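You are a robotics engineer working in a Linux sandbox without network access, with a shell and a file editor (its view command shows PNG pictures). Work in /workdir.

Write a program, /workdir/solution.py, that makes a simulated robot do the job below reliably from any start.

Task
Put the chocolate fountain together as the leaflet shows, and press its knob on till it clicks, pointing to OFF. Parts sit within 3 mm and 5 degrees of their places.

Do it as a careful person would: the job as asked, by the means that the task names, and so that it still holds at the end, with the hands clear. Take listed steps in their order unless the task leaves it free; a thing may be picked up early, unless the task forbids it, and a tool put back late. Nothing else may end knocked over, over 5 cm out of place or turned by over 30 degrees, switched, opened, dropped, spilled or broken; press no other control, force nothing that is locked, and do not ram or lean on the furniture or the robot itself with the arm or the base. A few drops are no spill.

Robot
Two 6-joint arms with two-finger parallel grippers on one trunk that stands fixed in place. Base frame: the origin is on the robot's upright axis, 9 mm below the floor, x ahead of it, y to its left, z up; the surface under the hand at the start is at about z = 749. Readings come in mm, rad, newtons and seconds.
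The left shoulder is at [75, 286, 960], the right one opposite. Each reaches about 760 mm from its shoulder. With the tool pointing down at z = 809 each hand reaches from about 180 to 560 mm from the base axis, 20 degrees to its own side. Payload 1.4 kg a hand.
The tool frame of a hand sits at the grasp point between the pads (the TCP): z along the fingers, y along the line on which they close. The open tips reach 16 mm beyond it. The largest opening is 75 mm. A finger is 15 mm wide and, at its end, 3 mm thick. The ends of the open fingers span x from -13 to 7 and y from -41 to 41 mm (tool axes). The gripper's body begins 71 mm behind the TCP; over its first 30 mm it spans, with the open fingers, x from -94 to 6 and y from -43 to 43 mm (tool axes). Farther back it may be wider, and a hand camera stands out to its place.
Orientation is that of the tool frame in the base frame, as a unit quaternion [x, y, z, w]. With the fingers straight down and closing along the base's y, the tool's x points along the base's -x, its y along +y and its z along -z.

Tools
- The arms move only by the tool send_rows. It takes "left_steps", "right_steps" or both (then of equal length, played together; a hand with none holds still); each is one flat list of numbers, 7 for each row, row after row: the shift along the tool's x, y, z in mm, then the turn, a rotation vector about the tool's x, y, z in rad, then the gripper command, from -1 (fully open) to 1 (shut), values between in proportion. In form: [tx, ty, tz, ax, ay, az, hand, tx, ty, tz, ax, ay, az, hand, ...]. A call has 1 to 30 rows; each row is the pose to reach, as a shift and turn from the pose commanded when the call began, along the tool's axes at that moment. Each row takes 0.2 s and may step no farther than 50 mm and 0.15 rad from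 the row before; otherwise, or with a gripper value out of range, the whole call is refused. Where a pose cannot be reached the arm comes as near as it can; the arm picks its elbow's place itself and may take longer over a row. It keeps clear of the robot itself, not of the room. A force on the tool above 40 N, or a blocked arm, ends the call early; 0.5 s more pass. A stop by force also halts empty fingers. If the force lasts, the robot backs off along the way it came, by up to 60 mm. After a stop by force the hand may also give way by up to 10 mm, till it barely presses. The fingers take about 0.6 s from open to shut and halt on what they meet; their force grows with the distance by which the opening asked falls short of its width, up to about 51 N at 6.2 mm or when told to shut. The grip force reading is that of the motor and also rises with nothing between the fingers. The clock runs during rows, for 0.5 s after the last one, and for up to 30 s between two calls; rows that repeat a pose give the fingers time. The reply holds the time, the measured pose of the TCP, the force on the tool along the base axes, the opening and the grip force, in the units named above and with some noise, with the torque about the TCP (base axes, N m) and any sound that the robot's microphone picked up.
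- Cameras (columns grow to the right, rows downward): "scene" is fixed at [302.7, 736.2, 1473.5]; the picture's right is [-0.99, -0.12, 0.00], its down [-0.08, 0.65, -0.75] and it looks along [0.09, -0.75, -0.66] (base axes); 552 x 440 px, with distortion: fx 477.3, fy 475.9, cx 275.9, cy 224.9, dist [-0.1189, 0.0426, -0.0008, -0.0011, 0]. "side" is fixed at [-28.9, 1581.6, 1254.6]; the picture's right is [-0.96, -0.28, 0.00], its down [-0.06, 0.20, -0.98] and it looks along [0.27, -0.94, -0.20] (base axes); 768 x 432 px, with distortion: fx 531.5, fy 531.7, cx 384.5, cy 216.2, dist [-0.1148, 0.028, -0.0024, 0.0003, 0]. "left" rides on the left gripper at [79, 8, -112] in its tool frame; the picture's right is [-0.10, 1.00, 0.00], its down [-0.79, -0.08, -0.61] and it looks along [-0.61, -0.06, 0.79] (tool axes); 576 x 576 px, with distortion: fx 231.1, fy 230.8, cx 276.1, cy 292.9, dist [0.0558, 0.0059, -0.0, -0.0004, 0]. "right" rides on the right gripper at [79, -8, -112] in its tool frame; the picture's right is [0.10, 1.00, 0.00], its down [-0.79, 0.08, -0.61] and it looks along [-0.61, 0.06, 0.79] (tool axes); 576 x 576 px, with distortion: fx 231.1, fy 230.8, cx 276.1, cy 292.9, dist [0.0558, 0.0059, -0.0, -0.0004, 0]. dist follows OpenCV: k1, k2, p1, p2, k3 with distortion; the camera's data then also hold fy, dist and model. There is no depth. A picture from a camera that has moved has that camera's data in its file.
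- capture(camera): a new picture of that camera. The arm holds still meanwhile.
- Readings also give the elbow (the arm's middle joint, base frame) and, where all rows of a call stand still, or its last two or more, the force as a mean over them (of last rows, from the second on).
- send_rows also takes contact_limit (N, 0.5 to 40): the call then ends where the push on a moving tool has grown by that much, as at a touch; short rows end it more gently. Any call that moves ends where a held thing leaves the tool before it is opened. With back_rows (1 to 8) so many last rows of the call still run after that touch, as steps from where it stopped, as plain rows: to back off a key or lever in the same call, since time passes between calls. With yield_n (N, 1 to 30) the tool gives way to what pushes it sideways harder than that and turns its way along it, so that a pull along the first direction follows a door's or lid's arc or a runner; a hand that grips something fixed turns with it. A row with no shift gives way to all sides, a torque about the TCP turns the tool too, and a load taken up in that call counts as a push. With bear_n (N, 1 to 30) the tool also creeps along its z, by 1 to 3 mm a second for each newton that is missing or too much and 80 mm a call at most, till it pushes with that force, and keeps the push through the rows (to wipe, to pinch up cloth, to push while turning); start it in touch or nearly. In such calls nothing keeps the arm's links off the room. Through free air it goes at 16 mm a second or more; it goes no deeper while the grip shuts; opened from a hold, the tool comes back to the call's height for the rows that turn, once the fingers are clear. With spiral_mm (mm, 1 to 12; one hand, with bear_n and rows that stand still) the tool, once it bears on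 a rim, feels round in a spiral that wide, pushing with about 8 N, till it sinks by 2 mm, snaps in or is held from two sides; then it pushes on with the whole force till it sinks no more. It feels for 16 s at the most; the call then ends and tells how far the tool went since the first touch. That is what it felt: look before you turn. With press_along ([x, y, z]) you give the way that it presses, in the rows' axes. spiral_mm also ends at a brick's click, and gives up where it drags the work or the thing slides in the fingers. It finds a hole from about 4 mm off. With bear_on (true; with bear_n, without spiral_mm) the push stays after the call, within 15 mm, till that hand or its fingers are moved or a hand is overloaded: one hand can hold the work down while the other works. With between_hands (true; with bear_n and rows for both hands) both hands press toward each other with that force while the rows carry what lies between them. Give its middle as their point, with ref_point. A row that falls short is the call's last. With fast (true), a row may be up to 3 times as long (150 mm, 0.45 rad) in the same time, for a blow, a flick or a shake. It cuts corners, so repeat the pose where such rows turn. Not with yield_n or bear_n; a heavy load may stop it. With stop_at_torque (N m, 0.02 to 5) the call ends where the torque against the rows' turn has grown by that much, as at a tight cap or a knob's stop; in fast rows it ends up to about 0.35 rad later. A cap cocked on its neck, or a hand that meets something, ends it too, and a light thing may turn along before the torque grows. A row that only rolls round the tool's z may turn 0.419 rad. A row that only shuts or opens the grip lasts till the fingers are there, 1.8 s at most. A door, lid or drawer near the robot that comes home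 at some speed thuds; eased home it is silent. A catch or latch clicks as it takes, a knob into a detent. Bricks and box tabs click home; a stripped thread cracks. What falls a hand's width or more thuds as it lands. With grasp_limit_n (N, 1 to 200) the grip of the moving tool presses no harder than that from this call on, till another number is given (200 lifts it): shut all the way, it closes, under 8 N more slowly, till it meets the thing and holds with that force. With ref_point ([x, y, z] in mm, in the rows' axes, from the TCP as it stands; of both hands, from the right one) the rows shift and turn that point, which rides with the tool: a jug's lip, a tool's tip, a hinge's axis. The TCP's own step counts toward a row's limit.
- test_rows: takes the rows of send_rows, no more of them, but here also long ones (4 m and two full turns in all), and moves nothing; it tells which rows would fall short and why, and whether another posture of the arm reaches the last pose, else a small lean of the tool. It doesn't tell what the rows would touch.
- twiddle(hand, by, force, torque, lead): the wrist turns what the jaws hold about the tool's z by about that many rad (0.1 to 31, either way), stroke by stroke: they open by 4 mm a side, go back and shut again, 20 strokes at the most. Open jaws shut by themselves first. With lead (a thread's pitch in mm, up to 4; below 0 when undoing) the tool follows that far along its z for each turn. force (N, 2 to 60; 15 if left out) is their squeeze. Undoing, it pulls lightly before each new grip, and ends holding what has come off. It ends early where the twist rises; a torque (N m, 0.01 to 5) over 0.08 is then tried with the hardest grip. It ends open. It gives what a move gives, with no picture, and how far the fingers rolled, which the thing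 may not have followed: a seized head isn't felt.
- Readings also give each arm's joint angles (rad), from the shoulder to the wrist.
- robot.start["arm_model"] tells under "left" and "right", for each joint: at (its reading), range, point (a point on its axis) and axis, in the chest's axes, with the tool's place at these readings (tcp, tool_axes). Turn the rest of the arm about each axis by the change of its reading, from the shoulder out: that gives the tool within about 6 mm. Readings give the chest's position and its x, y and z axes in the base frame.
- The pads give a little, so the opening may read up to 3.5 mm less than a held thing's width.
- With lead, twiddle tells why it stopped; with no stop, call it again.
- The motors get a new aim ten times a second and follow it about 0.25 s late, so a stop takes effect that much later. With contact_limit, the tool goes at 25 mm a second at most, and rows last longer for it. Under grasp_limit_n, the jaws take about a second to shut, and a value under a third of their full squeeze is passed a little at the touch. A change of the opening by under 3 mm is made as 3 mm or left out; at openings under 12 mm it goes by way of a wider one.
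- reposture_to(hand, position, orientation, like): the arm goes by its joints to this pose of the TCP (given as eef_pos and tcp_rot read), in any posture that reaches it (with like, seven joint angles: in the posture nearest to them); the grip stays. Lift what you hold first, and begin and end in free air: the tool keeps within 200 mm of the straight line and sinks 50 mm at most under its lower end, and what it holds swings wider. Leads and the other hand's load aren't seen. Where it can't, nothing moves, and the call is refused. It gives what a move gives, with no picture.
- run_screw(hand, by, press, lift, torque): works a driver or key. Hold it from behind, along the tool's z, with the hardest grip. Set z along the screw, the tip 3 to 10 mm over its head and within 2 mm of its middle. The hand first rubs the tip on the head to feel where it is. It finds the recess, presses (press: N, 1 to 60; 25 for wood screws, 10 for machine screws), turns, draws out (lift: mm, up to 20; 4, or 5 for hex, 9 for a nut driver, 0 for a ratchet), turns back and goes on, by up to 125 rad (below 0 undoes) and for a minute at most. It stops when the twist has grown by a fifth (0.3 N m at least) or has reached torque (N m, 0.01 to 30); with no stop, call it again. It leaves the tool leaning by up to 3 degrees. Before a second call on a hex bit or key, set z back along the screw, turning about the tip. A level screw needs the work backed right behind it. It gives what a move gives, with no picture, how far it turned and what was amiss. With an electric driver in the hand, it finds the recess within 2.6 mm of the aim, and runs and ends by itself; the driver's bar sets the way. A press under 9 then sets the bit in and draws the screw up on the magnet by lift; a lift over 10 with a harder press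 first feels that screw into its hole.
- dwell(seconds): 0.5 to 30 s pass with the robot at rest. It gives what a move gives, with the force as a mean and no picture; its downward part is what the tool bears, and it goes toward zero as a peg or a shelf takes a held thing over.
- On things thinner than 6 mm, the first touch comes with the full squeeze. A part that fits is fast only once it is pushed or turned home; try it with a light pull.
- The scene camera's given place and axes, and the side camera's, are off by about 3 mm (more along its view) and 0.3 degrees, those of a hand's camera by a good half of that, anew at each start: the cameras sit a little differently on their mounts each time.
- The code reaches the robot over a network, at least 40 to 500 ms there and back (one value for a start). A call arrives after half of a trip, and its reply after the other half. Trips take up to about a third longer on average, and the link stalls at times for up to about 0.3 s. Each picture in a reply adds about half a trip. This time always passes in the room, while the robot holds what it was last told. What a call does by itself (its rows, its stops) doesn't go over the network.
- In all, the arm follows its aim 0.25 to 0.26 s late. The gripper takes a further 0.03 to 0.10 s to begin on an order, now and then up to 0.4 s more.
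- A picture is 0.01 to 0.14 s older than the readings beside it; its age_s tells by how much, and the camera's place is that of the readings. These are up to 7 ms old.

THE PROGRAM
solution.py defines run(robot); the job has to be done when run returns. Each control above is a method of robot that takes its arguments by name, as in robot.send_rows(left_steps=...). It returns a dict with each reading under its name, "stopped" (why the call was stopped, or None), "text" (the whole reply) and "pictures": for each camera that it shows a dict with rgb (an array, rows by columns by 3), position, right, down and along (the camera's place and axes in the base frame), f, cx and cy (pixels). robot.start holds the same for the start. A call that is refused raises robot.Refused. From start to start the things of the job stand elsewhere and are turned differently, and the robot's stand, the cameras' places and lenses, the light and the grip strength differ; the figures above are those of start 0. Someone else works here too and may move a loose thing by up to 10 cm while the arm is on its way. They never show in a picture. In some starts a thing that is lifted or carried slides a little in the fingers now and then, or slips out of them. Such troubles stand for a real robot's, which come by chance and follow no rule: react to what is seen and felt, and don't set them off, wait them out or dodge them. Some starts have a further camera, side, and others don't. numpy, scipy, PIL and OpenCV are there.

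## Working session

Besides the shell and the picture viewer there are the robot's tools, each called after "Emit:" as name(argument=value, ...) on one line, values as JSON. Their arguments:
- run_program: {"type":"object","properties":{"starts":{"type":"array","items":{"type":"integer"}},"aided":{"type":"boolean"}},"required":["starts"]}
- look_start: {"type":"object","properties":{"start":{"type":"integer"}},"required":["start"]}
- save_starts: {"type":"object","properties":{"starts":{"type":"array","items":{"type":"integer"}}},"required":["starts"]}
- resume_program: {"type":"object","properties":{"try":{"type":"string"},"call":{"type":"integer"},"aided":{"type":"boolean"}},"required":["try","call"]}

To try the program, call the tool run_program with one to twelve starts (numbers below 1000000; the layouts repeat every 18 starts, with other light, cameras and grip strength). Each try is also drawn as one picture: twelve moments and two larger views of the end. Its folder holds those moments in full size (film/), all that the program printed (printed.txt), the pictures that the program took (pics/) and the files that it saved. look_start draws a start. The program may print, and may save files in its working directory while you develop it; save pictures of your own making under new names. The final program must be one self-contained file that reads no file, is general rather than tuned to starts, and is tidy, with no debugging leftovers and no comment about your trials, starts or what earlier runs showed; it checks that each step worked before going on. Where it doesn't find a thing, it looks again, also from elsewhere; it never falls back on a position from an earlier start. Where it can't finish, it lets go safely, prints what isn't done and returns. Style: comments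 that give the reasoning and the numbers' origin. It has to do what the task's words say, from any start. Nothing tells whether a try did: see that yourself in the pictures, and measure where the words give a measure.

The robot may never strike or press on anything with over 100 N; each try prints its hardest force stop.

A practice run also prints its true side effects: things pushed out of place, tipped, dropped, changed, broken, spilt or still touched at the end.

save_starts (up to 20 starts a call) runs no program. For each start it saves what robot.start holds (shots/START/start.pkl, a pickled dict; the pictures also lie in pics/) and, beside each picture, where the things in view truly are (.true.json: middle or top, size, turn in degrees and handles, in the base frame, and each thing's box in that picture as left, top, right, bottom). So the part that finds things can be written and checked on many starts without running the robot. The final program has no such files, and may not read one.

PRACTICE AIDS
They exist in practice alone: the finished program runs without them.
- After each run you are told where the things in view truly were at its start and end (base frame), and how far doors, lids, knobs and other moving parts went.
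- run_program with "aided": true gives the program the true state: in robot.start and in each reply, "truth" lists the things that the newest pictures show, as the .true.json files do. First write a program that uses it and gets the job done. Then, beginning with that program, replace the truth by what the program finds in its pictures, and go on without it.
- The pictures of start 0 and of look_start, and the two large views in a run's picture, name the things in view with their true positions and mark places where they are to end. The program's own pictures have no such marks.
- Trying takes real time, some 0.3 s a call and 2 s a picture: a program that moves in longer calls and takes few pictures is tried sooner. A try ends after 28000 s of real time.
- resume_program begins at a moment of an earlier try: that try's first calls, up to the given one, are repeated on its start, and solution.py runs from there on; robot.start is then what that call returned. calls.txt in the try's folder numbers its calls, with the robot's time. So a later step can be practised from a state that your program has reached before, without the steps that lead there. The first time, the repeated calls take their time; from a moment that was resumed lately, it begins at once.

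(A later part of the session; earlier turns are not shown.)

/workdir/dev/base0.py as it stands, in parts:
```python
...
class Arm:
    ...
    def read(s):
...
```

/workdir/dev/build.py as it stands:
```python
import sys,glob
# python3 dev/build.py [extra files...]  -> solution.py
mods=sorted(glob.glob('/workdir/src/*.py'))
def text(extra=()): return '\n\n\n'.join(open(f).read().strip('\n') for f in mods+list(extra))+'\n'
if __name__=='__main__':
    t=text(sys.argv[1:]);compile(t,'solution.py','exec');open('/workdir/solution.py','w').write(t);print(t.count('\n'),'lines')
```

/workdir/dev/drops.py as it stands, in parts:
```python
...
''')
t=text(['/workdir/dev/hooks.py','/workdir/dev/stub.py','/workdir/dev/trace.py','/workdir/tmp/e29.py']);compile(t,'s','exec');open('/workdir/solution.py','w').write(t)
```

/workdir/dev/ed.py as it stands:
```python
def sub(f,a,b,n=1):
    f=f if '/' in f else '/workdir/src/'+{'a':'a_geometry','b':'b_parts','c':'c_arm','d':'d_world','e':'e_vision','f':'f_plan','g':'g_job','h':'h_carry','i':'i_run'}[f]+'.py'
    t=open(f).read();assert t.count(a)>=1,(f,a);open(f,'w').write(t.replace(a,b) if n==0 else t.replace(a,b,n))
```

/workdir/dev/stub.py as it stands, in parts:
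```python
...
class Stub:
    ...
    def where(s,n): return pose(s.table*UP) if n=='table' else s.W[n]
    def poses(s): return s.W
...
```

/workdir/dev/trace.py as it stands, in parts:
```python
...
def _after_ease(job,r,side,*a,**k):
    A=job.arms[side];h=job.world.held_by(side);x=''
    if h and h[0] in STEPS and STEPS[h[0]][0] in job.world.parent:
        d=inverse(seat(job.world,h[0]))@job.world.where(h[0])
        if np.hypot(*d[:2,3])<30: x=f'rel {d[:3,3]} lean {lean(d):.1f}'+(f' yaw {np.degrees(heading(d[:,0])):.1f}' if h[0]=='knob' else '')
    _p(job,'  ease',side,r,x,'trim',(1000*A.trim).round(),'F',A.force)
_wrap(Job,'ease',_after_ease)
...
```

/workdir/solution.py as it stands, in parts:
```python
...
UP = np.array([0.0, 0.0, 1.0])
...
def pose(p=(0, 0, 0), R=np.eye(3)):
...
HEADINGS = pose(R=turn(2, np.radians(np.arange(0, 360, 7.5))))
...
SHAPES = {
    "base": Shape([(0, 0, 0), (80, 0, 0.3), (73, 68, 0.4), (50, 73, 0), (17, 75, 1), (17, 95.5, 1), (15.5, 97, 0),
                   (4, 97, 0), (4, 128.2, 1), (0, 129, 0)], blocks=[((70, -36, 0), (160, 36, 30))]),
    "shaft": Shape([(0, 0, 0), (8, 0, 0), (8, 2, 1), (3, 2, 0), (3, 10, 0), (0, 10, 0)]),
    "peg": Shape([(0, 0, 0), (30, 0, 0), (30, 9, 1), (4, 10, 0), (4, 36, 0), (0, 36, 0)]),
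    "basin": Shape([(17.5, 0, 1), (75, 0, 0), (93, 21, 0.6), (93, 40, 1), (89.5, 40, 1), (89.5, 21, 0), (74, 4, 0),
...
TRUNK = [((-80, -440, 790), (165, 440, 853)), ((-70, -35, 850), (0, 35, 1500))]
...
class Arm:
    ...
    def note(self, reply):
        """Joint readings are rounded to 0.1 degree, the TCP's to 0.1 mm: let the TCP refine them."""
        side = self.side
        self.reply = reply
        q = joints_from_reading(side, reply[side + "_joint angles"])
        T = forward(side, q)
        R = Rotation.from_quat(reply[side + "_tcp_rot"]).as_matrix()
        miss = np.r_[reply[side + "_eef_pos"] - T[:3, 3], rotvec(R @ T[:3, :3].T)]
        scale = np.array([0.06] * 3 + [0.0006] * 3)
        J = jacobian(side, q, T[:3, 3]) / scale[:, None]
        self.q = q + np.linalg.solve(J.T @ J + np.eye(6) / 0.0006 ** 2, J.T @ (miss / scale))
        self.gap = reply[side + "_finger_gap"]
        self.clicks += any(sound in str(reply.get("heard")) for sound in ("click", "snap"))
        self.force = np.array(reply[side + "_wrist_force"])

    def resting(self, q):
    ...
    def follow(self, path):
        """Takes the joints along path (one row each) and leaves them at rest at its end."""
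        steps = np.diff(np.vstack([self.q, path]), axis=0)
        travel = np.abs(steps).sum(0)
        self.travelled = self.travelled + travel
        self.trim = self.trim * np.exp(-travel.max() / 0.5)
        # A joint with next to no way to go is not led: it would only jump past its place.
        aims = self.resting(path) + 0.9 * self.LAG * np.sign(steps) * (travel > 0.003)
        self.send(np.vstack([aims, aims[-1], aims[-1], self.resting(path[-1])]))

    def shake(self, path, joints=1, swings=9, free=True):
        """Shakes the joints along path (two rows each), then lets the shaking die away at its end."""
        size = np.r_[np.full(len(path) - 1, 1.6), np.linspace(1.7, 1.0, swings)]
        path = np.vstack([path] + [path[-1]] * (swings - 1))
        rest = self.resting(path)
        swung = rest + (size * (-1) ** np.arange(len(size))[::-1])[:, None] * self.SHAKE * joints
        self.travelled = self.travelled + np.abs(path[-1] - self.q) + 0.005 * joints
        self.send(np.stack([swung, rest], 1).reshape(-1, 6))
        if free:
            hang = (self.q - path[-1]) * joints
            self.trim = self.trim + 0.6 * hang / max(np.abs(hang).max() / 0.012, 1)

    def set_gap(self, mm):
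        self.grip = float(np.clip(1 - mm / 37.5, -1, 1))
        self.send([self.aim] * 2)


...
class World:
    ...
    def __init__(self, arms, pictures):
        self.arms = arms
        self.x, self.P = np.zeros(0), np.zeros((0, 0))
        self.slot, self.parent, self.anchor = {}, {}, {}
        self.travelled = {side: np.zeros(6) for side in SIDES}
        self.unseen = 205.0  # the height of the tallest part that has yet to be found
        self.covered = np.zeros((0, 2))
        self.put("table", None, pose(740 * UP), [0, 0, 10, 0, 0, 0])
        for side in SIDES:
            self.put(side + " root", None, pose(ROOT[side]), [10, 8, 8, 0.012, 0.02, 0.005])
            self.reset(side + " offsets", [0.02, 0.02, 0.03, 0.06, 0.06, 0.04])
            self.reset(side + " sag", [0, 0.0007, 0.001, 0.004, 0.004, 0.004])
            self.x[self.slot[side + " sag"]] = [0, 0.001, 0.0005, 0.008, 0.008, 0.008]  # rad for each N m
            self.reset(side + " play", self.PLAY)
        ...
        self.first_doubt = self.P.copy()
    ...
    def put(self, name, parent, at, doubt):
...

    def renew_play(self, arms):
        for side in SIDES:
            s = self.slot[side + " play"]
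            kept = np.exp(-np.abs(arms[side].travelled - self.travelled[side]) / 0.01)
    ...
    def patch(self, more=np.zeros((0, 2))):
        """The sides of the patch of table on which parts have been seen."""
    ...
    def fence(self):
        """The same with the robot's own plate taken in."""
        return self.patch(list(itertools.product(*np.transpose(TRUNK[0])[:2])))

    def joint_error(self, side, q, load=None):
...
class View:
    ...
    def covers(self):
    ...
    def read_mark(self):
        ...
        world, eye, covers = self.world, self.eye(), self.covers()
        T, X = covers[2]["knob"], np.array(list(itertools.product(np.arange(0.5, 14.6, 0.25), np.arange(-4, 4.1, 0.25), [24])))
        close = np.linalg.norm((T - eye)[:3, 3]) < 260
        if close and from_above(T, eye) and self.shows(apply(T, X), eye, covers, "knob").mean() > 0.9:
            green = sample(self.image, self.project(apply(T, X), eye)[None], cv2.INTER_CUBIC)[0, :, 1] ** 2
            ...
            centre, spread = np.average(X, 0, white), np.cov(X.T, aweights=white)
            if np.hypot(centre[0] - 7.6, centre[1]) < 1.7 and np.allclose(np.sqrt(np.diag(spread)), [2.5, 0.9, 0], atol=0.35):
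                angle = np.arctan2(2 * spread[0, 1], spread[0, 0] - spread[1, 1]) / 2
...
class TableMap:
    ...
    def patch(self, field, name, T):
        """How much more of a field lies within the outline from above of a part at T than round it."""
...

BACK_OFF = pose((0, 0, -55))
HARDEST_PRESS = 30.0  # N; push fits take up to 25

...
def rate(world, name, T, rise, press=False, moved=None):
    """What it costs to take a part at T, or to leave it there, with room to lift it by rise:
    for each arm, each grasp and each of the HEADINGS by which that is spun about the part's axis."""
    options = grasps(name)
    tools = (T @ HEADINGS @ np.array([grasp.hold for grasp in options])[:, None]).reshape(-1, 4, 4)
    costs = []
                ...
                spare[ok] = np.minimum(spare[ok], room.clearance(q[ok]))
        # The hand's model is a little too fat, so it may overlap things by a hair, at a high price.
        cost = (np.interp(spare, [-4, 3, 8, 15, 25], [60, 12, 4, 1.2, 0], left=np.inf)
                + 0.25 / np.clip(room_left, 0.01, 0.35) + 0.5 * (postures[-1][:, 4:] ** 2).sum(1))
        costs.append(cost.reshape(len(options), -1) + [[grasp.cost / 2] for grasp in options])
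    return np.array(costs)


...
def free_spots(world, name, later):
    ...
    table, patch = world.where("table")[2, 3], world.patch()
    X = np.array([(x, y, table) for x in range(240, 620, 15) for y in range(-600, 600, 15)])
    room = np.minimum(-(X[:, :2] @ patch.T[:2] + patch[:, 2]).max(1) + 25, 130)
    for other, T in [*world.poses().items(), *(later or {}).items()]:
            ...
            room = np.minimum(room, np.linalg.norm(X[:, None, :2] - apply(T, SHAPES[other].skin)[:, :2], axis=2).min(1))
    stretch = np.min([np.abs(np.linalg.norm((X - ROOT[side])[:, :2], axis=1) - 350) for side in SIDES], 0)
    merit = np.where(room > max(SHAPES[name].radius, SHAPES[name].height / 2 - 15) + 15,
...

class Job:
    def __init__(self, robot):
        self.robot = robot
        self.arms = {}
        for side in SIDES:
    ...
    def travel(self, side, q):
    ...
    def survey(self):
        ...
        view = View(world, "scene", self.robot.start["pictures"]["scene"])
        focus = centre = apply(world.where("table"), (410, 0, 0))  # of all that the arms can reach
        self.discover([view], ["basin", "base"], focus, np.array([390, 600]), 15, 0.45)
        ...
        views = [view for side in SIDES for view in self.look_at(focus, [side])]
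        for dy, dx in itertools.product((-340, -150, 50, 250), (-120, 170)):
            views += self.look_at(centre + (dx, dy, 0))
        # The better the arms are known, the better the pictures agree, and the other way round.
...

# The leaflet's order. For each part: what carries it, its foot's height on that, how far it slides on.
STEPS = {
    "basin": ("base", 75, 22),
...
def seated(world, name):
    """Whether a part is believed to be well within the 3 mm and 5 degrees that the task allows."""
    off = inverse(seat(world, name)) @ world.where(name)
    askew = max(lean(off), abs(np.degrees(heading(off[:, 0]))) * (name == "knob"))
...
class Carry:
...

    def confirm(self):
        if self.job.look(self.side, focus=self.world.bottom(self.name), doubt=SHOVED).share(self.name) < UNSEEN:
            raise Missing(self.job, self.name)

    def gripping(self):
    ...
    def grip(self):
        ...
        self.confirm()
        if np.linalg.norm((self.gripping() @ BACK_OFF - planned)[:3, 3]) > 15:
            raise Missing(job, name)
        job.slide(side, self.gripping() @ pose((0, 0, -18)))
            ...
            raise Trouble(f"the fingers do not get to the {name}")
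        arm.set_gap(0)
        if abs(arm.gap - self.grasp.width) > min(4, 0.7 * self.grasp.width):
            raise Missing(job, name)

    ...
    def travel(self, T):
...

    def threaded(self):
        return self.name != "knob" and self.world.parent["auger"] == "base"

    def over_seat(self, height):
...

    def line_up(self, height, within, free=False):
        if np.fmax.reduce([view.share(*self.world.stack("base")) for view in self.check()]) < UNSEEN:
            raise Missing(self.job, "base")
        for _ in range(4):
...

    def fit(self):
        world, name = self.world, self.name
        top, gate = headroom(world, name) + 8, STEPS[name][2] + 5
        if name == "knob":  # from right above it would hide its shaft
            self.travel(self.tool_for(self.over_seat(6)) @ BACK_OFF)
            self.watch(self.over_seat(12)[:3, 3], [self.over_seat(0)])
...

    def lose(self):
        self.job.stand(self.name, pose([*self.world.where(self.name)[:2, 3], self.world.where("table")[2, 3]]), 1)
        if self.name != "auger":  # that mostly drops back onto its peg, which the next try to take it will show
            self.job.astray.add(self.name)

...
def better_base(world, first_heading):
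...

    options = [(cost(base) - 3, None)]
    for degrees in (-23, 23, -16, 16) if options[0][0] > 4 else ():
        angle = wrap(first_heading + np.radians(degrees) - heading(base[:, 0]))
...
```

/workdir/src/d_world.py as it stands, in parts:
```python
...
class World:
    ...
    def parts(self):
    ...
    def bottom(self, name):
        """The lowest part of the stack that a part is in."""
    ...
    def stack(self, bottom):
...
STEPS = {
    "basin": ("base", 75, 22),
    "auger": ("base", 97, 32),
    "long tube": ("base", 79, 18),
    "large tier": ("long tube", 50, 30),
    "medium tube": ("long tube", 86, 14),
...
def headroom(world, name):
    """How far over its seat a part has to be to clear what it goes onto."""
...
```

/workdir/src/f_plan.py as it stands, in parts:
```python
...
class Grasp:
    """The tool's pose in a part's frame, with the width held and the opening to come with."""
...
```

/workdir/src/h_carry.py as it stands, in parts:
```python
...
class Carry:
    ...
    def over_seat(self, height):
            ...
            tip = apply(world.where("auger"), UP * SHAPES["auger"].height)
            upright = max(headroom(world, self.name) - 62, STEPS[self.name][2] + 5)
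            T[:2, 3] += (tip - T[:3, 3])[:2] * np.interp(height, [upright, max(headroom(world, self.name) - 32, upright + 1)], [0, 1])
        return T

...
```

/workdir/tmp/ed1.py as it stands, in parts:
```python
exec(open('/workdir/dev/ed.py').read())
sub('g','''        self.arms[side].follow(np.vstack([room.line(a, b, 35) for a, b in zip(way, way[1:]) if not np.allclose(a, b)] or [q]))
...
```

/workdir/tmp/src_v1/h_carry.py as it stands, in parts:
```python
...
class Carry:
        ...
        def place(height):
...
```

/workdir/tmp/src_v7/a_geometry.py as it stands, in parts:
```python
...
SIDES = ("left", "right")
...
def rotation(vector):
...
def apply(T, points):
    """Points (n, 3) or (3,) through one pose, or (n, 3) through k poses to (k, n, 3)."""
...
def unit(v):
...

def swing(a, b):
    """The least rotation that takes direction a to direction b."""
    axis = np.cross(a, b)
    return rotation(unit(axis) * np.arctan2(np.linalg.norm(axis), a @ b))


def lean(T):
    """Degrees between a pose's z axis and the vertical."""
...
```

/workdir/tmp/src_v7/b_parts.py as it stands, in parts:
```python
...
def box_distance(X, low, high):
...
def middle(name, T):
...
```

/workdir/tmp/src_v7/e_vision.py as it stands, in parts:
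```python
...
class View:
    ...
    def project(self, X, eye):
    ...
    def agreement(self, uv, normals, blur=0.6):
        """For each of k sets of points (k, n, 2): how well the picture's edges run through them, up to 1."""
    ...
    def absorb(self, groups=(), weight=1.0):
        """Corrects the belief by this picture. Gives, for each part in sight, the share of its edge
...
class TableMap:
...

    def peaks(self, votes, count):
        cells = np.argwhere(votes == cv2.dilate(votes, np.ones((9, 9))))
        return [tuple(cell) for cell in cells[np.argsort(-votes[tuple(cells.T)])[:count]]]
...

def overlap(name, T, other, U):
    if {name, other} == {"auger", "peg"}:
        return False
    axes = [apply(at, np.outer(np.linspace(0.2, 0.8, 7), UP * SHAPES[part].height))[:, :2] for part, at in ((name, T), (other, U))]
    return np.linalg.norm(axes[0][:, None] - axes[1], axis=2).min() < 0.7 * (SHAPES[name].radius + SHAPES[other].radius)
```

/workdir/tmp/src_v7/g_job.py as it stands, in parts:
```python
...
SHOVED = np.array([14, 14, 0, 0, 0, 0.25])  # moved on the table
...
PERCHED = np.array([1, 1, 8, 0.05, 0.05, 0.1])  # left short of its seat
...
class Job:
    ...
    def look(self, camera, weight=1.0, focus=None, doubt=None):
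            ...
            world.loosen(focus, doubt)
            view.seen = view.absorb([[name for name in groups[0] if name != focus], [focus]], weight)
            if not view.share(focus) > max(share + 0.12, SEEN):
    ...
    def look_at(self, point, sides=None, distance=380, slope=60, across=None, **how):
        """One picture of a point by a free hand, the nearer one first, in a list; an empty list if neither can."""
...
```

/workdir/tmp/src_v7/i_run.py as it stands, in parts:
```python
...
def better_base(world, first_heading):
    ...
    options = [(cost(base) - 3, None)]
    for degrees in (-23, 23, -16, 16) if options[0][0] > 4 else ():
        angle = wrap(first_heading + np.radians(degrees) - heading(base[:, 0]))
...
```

```bash
cd /workdir && cat > tmp/x.py <<'EOF'
exec(open('/workdir/dev/ed.py').read())
sub('f','''        # The hand's model is a little too fat, so it may overlap things by a hair, at a high price.
        cost = (np.interp(spare, [-4, 3, 8, 15, 25], [60, 12, 4, 1.2, 0], left=np.inf)
                + 0.25 / np.clip(room_left, 0.01, 0.35) + 0.5 * (postures[-1][:, 4:] ** 2).sum(1))
''','''        # The hand's model is a little too fat, so it may overlap things by a hair, at a high price.
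        cost = np.interp(spare, [-4, 3, 8, 15, 25], [60, 12, 4, 1.2, 0], left=np.inf)
        cost += 0.25 / np.clip(room_left, 0.01, 0.35)  # a joint near its limit leaves no room to correct
        cost += 0.5 * (postures[-1][:, 4:] ** 2).sum(1)  # a straight wrist is calibrated best
        cost += np.interp(postures[-1][:, 2], [0.6, 1.0], [1.5, 0])  # a straight elbow doubles the scatter
''')
sub('f','''    for each arm, each grasp and each of the HEADINGS by which that is spun about the part's axis."""
''','''    for each arm, each grasp and each of the HEADINGS by which that is spun about the part's axis.
    An easy grasp costs about 1, a tight one 5 to 10; one that cannot be made is infinitely dear."""
''')
sub('c','''        self.force = np.array(reply[side + "_wrist_force"])
''','')
sub('/workdir/dev/trace.py',"'F',A.force)","'F',np.array(A.reply[side+'_wrist_force']))")
sub('c','''        scale = np.array([0.06] * 3 + [0.0006] * 3)
''','''        scale = np.array([0.06] * 3 + [0.0006] * 3)  # the errors of that rounding
''')
sub('c','''        if free:
            hang''','''        if free:  # nothing touches the hand, so what is left over is the joints' own doing
            hang''')
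sub('c','''        self.grip = float(np.clip(1 - mm / 37.5, -1, 1))
''','''        self.grip = float(np.clip(1 - mm / 37.5, -1, 1))  # -1 is 75 mm, 1 is shut
''')
sub('c','''        self.trim = self.trim * np.exp(-travel.max() / 0.5)
''','''        self.trim = self.trim * np.exp(-travel.max() / 0.5)  # it holds only near where it was seen
''')
sub('d','''        self.put("table", None, pose(740 * UP), [0, 0, 10, 0, 0, 0])
''','''        # First guesses and doubts as the robot's data give them: the table's height to a centimetre, the hands
        # to 2 to 6 degrees, fixed cameras to 3 mm and 0.3 degrees, those on the hands to half of that.
        self.put("table", None, pose(740 * UP), [0, 0, 10, 0, 0, 0])
''')
sub('d','''    def renew_play(self, arms):
''','''    def renew_play(self, arms):
        """Forgets the play of each joint that has moved by more than about half a degree."""
''')
sub('d','''        return self.patch(list(itertools.product(*np.transpose(TRUNK[0])[:2])))
''','''        return self.patch(list(itertools.product(*np.transpose(TRUNK[0])[:2])))
''')
sub('d','''        """The same with the robot's own plate taken in."""
''','''        """That patch with the robot's own plate taken in: the arms come low only within it."""
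''')
sub('d','''# The leaflet's order. For each part: what carries it, its foot's height on that, how far it slides on.
''','''# The leaflet's order. For each part: what carries it, its foot's height on that, and how far it slides on.
# Both follow from the sockets and shoulders in SHAPES.
''')
sub('d','''    """Whether a part is believed to be well within the 3 mm and 5 degrees that the task allows."""
''','''    """Whether a part is believed to be within nine tenths of the 3 mm and 5 degrees that the task allows."""
''')
sub('g','''(410, 0, 0))  # of all that the arms can reach''','''(410, 0, 0))  # the middle of the arms' reach''')
sub('g','''        for dy, dx in itertools.product((-340, -150, 50, 250), (-120, 170)):
''','''        for dy, dx in itertools.product((-340, -150, 50, 250), (-120, 170)):  # so that the pictures overlap
''')
sub('g','''class Job:
    def __init__''','''class Job:
    """The robot and its belief, with the moves and looks that keep the two in step."""

    def __init__''')
sub('e','''        T, X = covers[2]["knob"], np.array(list(itertools.product(np.arange(0.5, 14.6, 0.25), np.arange(-4, 4.1, 0.25), [24])))
        close = np.linalg.norm((T - eye)[:3, 3]) < 260
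''','''        T = covers[2]["knob"]
        X = np.array(list(itertools.product(np.arange(0.5, 14.6, 0.25), np.arange(-4, 4.1, 0.25), [24])))  # half the fin's top
        close = np.linalg.norm((T - eye)[:3, 3]) < 260  # the mark is then 3 pixels wide
''')
sub('e','''            if np.hypot(centre[0] - 7.6, centre[1]) < 1.7 and''','''            # Believed only if it has the place and the spread of the mark in SHAPES.
            if np.hypot(centre[0] - 7.6, centre[1]) < 1.7 and''')
sub('h','''        arm.set_gap(0)
        if abs(''','''        arm.set_gap(0)
        # The pads give by up to 3.5 mm; any other opening means that they have not met the part as planned.
        if abs(''')
sub('h','''        if np.linalg.norm((self.gripping() @ BACK_OFF - planned)[:3, 3]) > 15:
''','''        if np.linalg.norm((self.gripping() @ BACK_OFF - planned)[:3, 3]) > 15:  # the grasp has to be planned anew
''')
sub('h','''    def confirm(self):
''','''    def confirm(self):
        """Makes sure that the part is still there: someone may have moved it meanwhile."""
''')
sub('h','''    def threaded(self):
''','''    def threaded(self):
        """Whether the part has to go down over the auger."""
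''')
sub('h','''    def line_up(self, height, within, free=False):
''','''    def line_up(self, height, within, free=False):
        """Looks at part and seat together, and centres the one over the other to within that many mm."""
''')
sub('h','''    def fit(self):
        world, name = self.world, self.name
''','''    def fit(self):
        """Lowers the part in stages of under 30 mm. It is lined up at the top, over all that it has to pass,
        and again at the gate, 5 mm short of where its close fit begins."""
        world, name = self.world, self.name
''')
sub('h','''    def lose(self):
''','''    def lose(self):
        """Enters a part that has got away as being somewhere on the table under its last place."""
''')
sub('h','''        if self.name != "auger":  # that mostly drops back onto its peg, which the next try to take it will show
''','''        if self.name != "auger":  # that may have dropped back onto its peg, so it is looked for there first
''')
sub('i','''    options = [(cost(base) - 3, None)]
''','''    options = [(cost(base) - 3, None)]  # a turn has to make a tight grasp clearly easier
''')
sub('f','''    X = np.array([(x, y, table) for x in range(240, 620, 15) for y in range(-600, 600, 15)])
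''','''    X = np.array([(x, y, table) for x in range(240, 620, 15) for y in range(-600, 600, 15)])  # all within reach
''')
sub('f','''    stretch = np.min([np.abs(''','''    # Handy is half an arm's length from a shoulder, and a hand's length in front of the robot's plate.
    stretch = np.min([np.abs(''')
sub('f','''BACK_OFF = pose((0, 0, -55))
''','''BACK_OFF = pose((0, 0, -55))  # from here the fingers go straight to a grasp; the part is then in full view
''')
EOF
python3 tmp/x.py && python3 dev/build.py && awk 'length>120' solution.py | wc -l; awk 'length>125 {print FILENAME":"FNR": "length}' src/*.py | wc -l; python3 -m pyflakes solution.py 2>&1 | head; timeout 560 python3 dev/dry.py 0 2 3 5 6 7 9 13 16 17 43 317 56 14 10
```

```text
2049 lines
18
9
python3.13: No module named pyflakes
0 lotu:l10/3 lotu:l70/3 knob:r0w12y0/2 knob:r-25w32y112/8 953s cpu 45
2 knob:l30w32y-90/3 knob:l-15w32y-120/9 911s cpu 38
3 knob:r0w12y180/2 knob:l-15w32y-128/7 895s cpu 37
5 base:r25/1 knob:r-30w32y105/13 908s cpu 34
6 knob:l50w32y23/8 882s cpu 27
7 knob:l-5w12y0/3 knob:l-15w32y-135/6 902s cpu 33
9 base:l25/1 knob:l0w12y0/2 knob:l-25w32y-112/13 958s cpu 39
13 base:r25/1 knob:l50w32y23/10 knob:r-25w32y112/11 981s cpu 39
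16 base:r25/1 knob:r10w12y0/4 knob:r-25w32y112/12 944s cpu 34
17 knob:r-15w32y135/11 868s cpu 32
43 lotu:r50/1 smti:l30/3 knob:r20w12y0/2 lotu:r70/3 smti:l50/4 knob:r-25w32y-120/8 1011s cpu 48
317 knob:r0w12y0/2 knob:r-25w32y150/6 905s cpu 34
56 base:l25/1 knob:r30w32y-67/4 knob:l-25w32y-120/8 948s cpu 40
14 knob:r-25w32y112/12 !left view! 855s cpu 34
10 shtu:r25/2 shtu:r50/2 knob:r-5w12y0/6 knob:r-15w32y120/7 957s cpu 45
```

```bash
cd /workdir && awk 'length>120 {print FILENAME":"FNR": "$0}' src/*.py; python3 - <<'EOF'
import ast,re,collections
t=open('/workdir/solution.py').read();tree=ast.parse(t)
loads=collections.Counter([n.id for n in ast.walk(tree) if isinstance(n,ast.Name) and isinstance(n.ctx,ast.Load)]+[n.attr for n in ast.walk(tree) if isinstance(n,ast.Attribute) and isinstance(n.ctx,ast.Load)])
for n in ast.walk(tree):
    if isinstance(n,(ast.FunctionDef,ast.ClassDef)) and not loads[n.name]: print('unused def',n.name)
    if isinstance(n,ast.Attribute) and isinstance(n.ctx,ast.Store) and not loads[n.attr]: print('unused attr',n.attr)
    if isinstance(n,ast.FunctionDef):
        L={m.id for m in ast.walk(n) if isinstance(m,ast.Name) and isinstance(m.ctx,ast.Load)}
        for a in [a.arg for a in n.args.args]+[m.id for m in ast.walk(n) if isinstance(m,ast.Name) and isinstance(m.ctx,ast.Store)]:
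            if a not in L and a!='_': print('unused local',n.name,a)
for n in tree.body:
    if isinstance(n,ast.Assign):
        for m in ast.walk(n.targets[0]):
            if isinstance(m,ast.Name) and not loads[m.id]: print('unused global',m.id)
EOF
```

```text
src/b_parts.py:137:                   blocks=[((-14.3, -5.4, 7), (14.3, 5.4, 23.7)), ((3, -1.5, 23), (12.5, 1.5, 24))]),  # its fin, its white mark
src/e_vision.py:142:             return self.project(apply(pose(pivot + moves[:, :3], rotation(moves[:, 3:])), W - pivot).astype(np.float32), eye)
src/e_vision.py:215:         X = np.array(list(itertools.product(np.arange(0.5, 14.6, 0.25), np.arange(-4, 4.1, 0.25), [24])))  # half the fin's top
src/e_vision.py:222:             if np.hypot(centre[0] - 7.6, centre[1]) < 1.7 and np.allclose(np.sqrt(np.diag(spread)), [2.5, 0.9, 0], atol=0.35):
src/e_vision.py:275:                 return (flat / (flat.sum(2, keepdims=True) + 0.1) - usual / (usual.sum() + 0.1)) @ np.float32([[1], [-1], [0]])
src/e_vision.py:333:                 total += weight * len(X) * view.agreement(view.project(np.float32(apply(T, X)) + shifts[:, None], eye), normals)
src/e_vision.py:361:     axes = [apply(at, np.outer(np.linspace(0.2, 0.8, 7), UP * SHAPES[part].height))[:, :2] for part, at in ((name, T), (other, U))]
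src/f_plan.py:44:         d = np.min([np.maximum(inside + 35 + 0.35 * above, above - 275), (np.sqrt(np.maximum(apart, 0)) - others).min(1)]
src/f_plan.py:172:         return [Grasp(p, (0, s * 91.2, 31), (0, 0, 6), 3.5, 30, abs(p - 35) / 30) for p in range(-20, 56, 5) for s in (-1, 1)]
src/f_plan.py:186:         usual = [Grasp(p, UP * (h - 10 + low), (0, 0, 6), width, gap, abs(p - 50) / 40) for p, low in zip(pitches, lowest)]
src/f_plan.py:189:         usual = [Grasp(p, UP * (h - depth), (0, 0, 3), width, gap, abs(p - 50) / 40) for p in np.r_[-40:20:10, 20:86:5, steep]]
src/f_plan.py:210:     stations = [out + rise * UP, out + rise / 2 * UP, *np.linspace(0 * out, out, int(np.linalg.norm(out) / 35) + 1)[::-1]]
src/g_job.py:81:         groups = [[name for name in world.parts() if world.parent[name] not in SIDES]] + [[name] for name in world.parts()]
src/g_job.py:115:                 views += self.look_at(middle(name, self.world.where(name)), [camera], 220, slope, focus=name, doubt=PERCHED)
src/g_job.py:127:         if (name == "peg" and "auger" not in world.parent) or (name == "auger" and lean(T) < 30):  # it stands nowhere else
src/g_job.py:191:                 for view in self.look_at(was, distance=320, focus=name, doubt=SHOVED * (1 + (len(world.stack(name)) > 2))):
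src/h_carry.py:136:             T[:2, 3] += (tip - T[:3, 3])[:2] * np.interp(height, [upright, max(headroom(world, self.name) - 32, upright + 1)], [0, 1])
src/i_run.py:10:     others = np.vstack([apply(T, SHAPES[name].skin) for name, T in world.poses().items() if world.bottom(name) != "base"])
unused def swing
unused def run
unused local peaks self
unused local __init__ self
```

```bash
cd /workdir && cat > tmp/x.py <<'EOF'
exec(open('/workdir/dev/ed.py').read())
sub('a','''def swing(a, b):
    """The least rotation that takes direction a to direction b."""
    axis = np.cross(a, b)
    return rotation(unit(axis) * np.arctan2(np.linalg.norm(axis), a @ b))


''','')
sub('b','''                  blocks=[((-14.3, -5.4, 7), (14.3, 5.4, 23.7)), ((3, -1.5, 23), (12.5, 1.5, 24))]),  # its fin, its white mark
''','''                  blocks=[((-14.3, -5.4, 7), (14.3, 5.4, 23.7)),  # its fin
                          ((3, -1.5, 23), (12.5, 1.5, 24))]),  # the white mark with which it points
''')
sub('e','''            return self.project(apply(pose(pivot + moves[:, :3], rotation(moves[:, 3:])), W - pivot).astype(np.float32), eye)
''','''            moved = apply(pose(pivot + moves[:, :3], rotation(moves[:, 3:])), W - pivot)
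            return self.project(moved.astype(np.float32), eye)
''')
sub('e','''        X = np.array(list(itertools.product(np.arange(0.5, 14.6, 0.25), np.arange(-4, 4.1, 0.25), [24])))  # half the fin's top
''','''        X = np.mgrid[0.5:14.6:0.25, -4:4.1:0.25, 24:25].reshape(3, -1).T  # the marked half of the fin's top
''')
sub('e','''            if np.hypot(centre[0] - 7.6, centre[1]) < 1.7 and np.allclose(np.sqrt(np.diag(spread)), [2.5, 0.9, 0], atol=0.35):
''','''            placed = np.hypot(centre[0] - 7.6, centre[1]) < 1.7
            if placed and np.allclose(np.sqrt(np.diag(spread)), [2.5, 0.9, 0], atol=0.35):
''')
sub('e','''                return (flat / (flat.sum(2, keepdims=True) + 0.1) - usual / (usual.sum() + 0.1)) @ np.float32([[1], [-1], [0]])
''','''                hue = flat / (flat.sum(2, keepdims=True) + 0.1) - usual / (usual.sum() + 0.1)
                return hue @ np.float32([[1], [-1], [0]])
''')
sub('e','''                total += weight * len(X) * view.agreement(view.project(np.float32(apply(T, X)) + shifts[:, None], eye), normals)
''','''                uv = view.project(np.float32(apply(T, X)) + shifts[:, None], eye)
                total += weight * len(X) * view.agreement(uv, normals)
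''')
sub('e','''def overlap(name, T, other, U):
    if {name, other} == {"auger", "peg"}:
        return False
    axes = [apply(at, np.outer(np.linspace(0.2, 0.8, 7), UP * SHAPES[part].height))[:, :2] for part, at in ((name, T), (other, U))]
''','''def overlap(name, T, other, U):
    """Whether two parts at these poses would stand well inside each other, seen from above."""
    if {name, other} == {"auger", "peg"}:
        return False
    along = np.outer(np.linspace(0.2, 0.8, 7), UP)
    axes = [apply(at, along * SHAPES[part].height)[:, :2] for part, at in ((name, T), (other, U))]
''')
sub('e','''    def peaks(self, votes, count):
''','''    @staticmethod
    def peaks(votes, count):
''')
sub('f','''        d = np.min([np.maximum(inside + 35 + 0.35 * above, above - 275), (np.sqrt(np.maximum(apart, 0)) - others).min(1)]
                   + [box_distance(X, *np.array(box)) for box in TRUNK], 0) - radii
''','''        d = np.min([np.maximum(inside + 35 + 0.35 * above, above - 275),
                    (np.sqrt(np.maximum(apart, 0)) - others).min(1),
                    *(box_distance(X, *np.array(box)) for box in TRUNK)], 0) - radii
''')
sub('f','''        return [Grasp(p, (0, s * 91.2, 31), (0, 0, 6), 3.5, 30, abs(p - 35) / 30) for p in range(-20, 56, 5) for s in (-1, 1)]
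''','''        return [Grasp(p, (0, s * 91.2, 31), (0, 0, 6), 3.5, 30, abs(p - 35) / 30)
                for p in range(-20, 56, 5) for s in (-1, 1)]
''')
sub('f','''        usual = [Grasp(p, UP * (h - 10 + low), (0, 0, 6), width, gap, abs(p - 50) / 40) for p, low in zip(pitches, lowest)]
''','''        usual = [Grasp(p, UP * (h - 10 + low), (0, 0, 6), width, gap, abs(p - 50) / 40)
                 for p, low in zip(pitches, lowest)]
''')
sub('f','''        usual = [Grasp(p, UP * (h - depth), (0, 0, 3), width, gap, abs(p - 50) / 40) for p in np.r_[-40:20:10, 20:86:5, steep]]
''','''        usual = [Grasp(p, UP * (h - depth), (0, 0, 3), width, gap, abs(p - 50) / 40)
                 for p in np.r_[-40:20:10, 20:86:5, steep]]
''')
sub('f','''    stations = [out + rise * UP, out + rise / 2 * UP, *np.linspace(0 * out, out, int(np.linalg.norm(out) / 35) + 1)[::-1]]
''','''    drawn = np.linspace(np.zeros(3), out, int(np.linalg.norm(out) / 35) + 1)
    stations = [out + rise * UP, out + rise / 2 * UP, *drawn[::-1]]
''')
sub('g','''        groups = [[name for name in world.parts() if world.parent[name] not in SIDES]] + [[name] for name in world.parts()]
        view.seen = view.absorb(groups, weight)
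''','''        standing = [name for name in world.parts() if world.parent[name] not in SIDES]
        view.seen = view.absorb([standing] + [[name] for name in world.parts()], weight)
''')
sub('g','''[[name for name in groups[0] if name != focus], [focus]]''','''[[name for name in standing if name != focus], [focus]]''')
sub('g','''                views += self.look_at(middle(name, self.world.where(name)), [camera], 220, slope, focus=name, doubt=PERCHED)
''','''                point = middle(name, self.world.where(name))
                views += self.look_at(point, [camera], 220, slope, focus=name, doubt=PERCHED)
''')
sub('g','''        if (name == "peg" and "auger" not in world.parent) or (name == "auger" and lean(T) < 30):  # it stands nowhere else
''','''        # The auger is too slender to stand anywhere but on its drying peg.
        if (name == "peg" and "auger" not in world.parent) or (name == "auger" and lean(T) < 30):
''')
sub('g','''                for view in self.look_at(was, distance=320, focus=name, doubt=SHOVED * (1 + (len(world.stack(name)) > 2))):
''','''                doubt = 2 * SHOVED if len(world.stack(name)) > 2 else SHOVED  # a tall stack is hard to mistake
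                for view in self.look_at(was, distance=320, focus=name, doubt=doubt):
''')
sub('h','''            upright = max(headroom(world, self.name) - 62, STEPS[self.name][2] + 5)
            T[:2, 3] += (tip - T[:3, 3])[:2] * np.interp(height, [upright, max(headroom(world, self.name) - 32, upright + 1)], [0, 1])
''','''            caught = headroom(world, self.name) - 32  # the tip is then well inside the bore
            upright = max(caught - 30, STEPS[self.name][2] + 5)
            T[:2, 3] += (tip - T[:3, 3])[:2] * np.interp(height, [upright, max(caught, upright + 1)], [0, 1])
''')
sub('i','''    others = np.vstack([apply(T, SHAPES[name].skin) for name, T in world.poses().items() if world.bottom(name) != "base"])
''','''    others = np.vstack([apply(T, SHAPES[name].skin) for name, T in world.poses().items()
                        if world.bottom(name) != "base"])
''')
sub('i','''if options[0][0] > 4 else ()''','''if options[0][0] > 5 else ()''')
EOF
python3 tmp/x.py && python3 dev/build.py dev/hooks.py dev/stub.py dev/trace.py && timeout 500 python3 dev/dry.py 5 9 13 16 56 2; python3 tmp/b1.py | head -3; cp -r src tmp/src_v8
```

```text
2215 lines
5 base:r25/1 knob:r-30w32y105/13 908s cpu 34
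9 base:l25/1 knob:l0w12y0/2 knob:l-25w32y-112/13 958s cpu 39
13 base:r25/1 knob:l50w32y23/10 knob:r-25w32y112/11 981s cpu 39
16 base:r25/1 knob:r10w12y0/4 knob:r-25w32y112/12 944s cpu 35
56 knob:l30w32y-90/4 knob:l-30w32y-105/15 900s cpu 37
2 knob:l30w32y-90/3 knob:l-15w32y-120/9 911s cpu 37
115 right belief -159.2 true (-159.0, 0) dist 192 up 0.89 mark 0.020494186535663532
116 right belief -155.6 true (-159.0, 0) dist 198 up 0.34 mark -7.5102604057805e-15
117 right belief -155.2 true (-159.0, 0) dist 163 up 0.22 mark -7.5102604057805e-15
```

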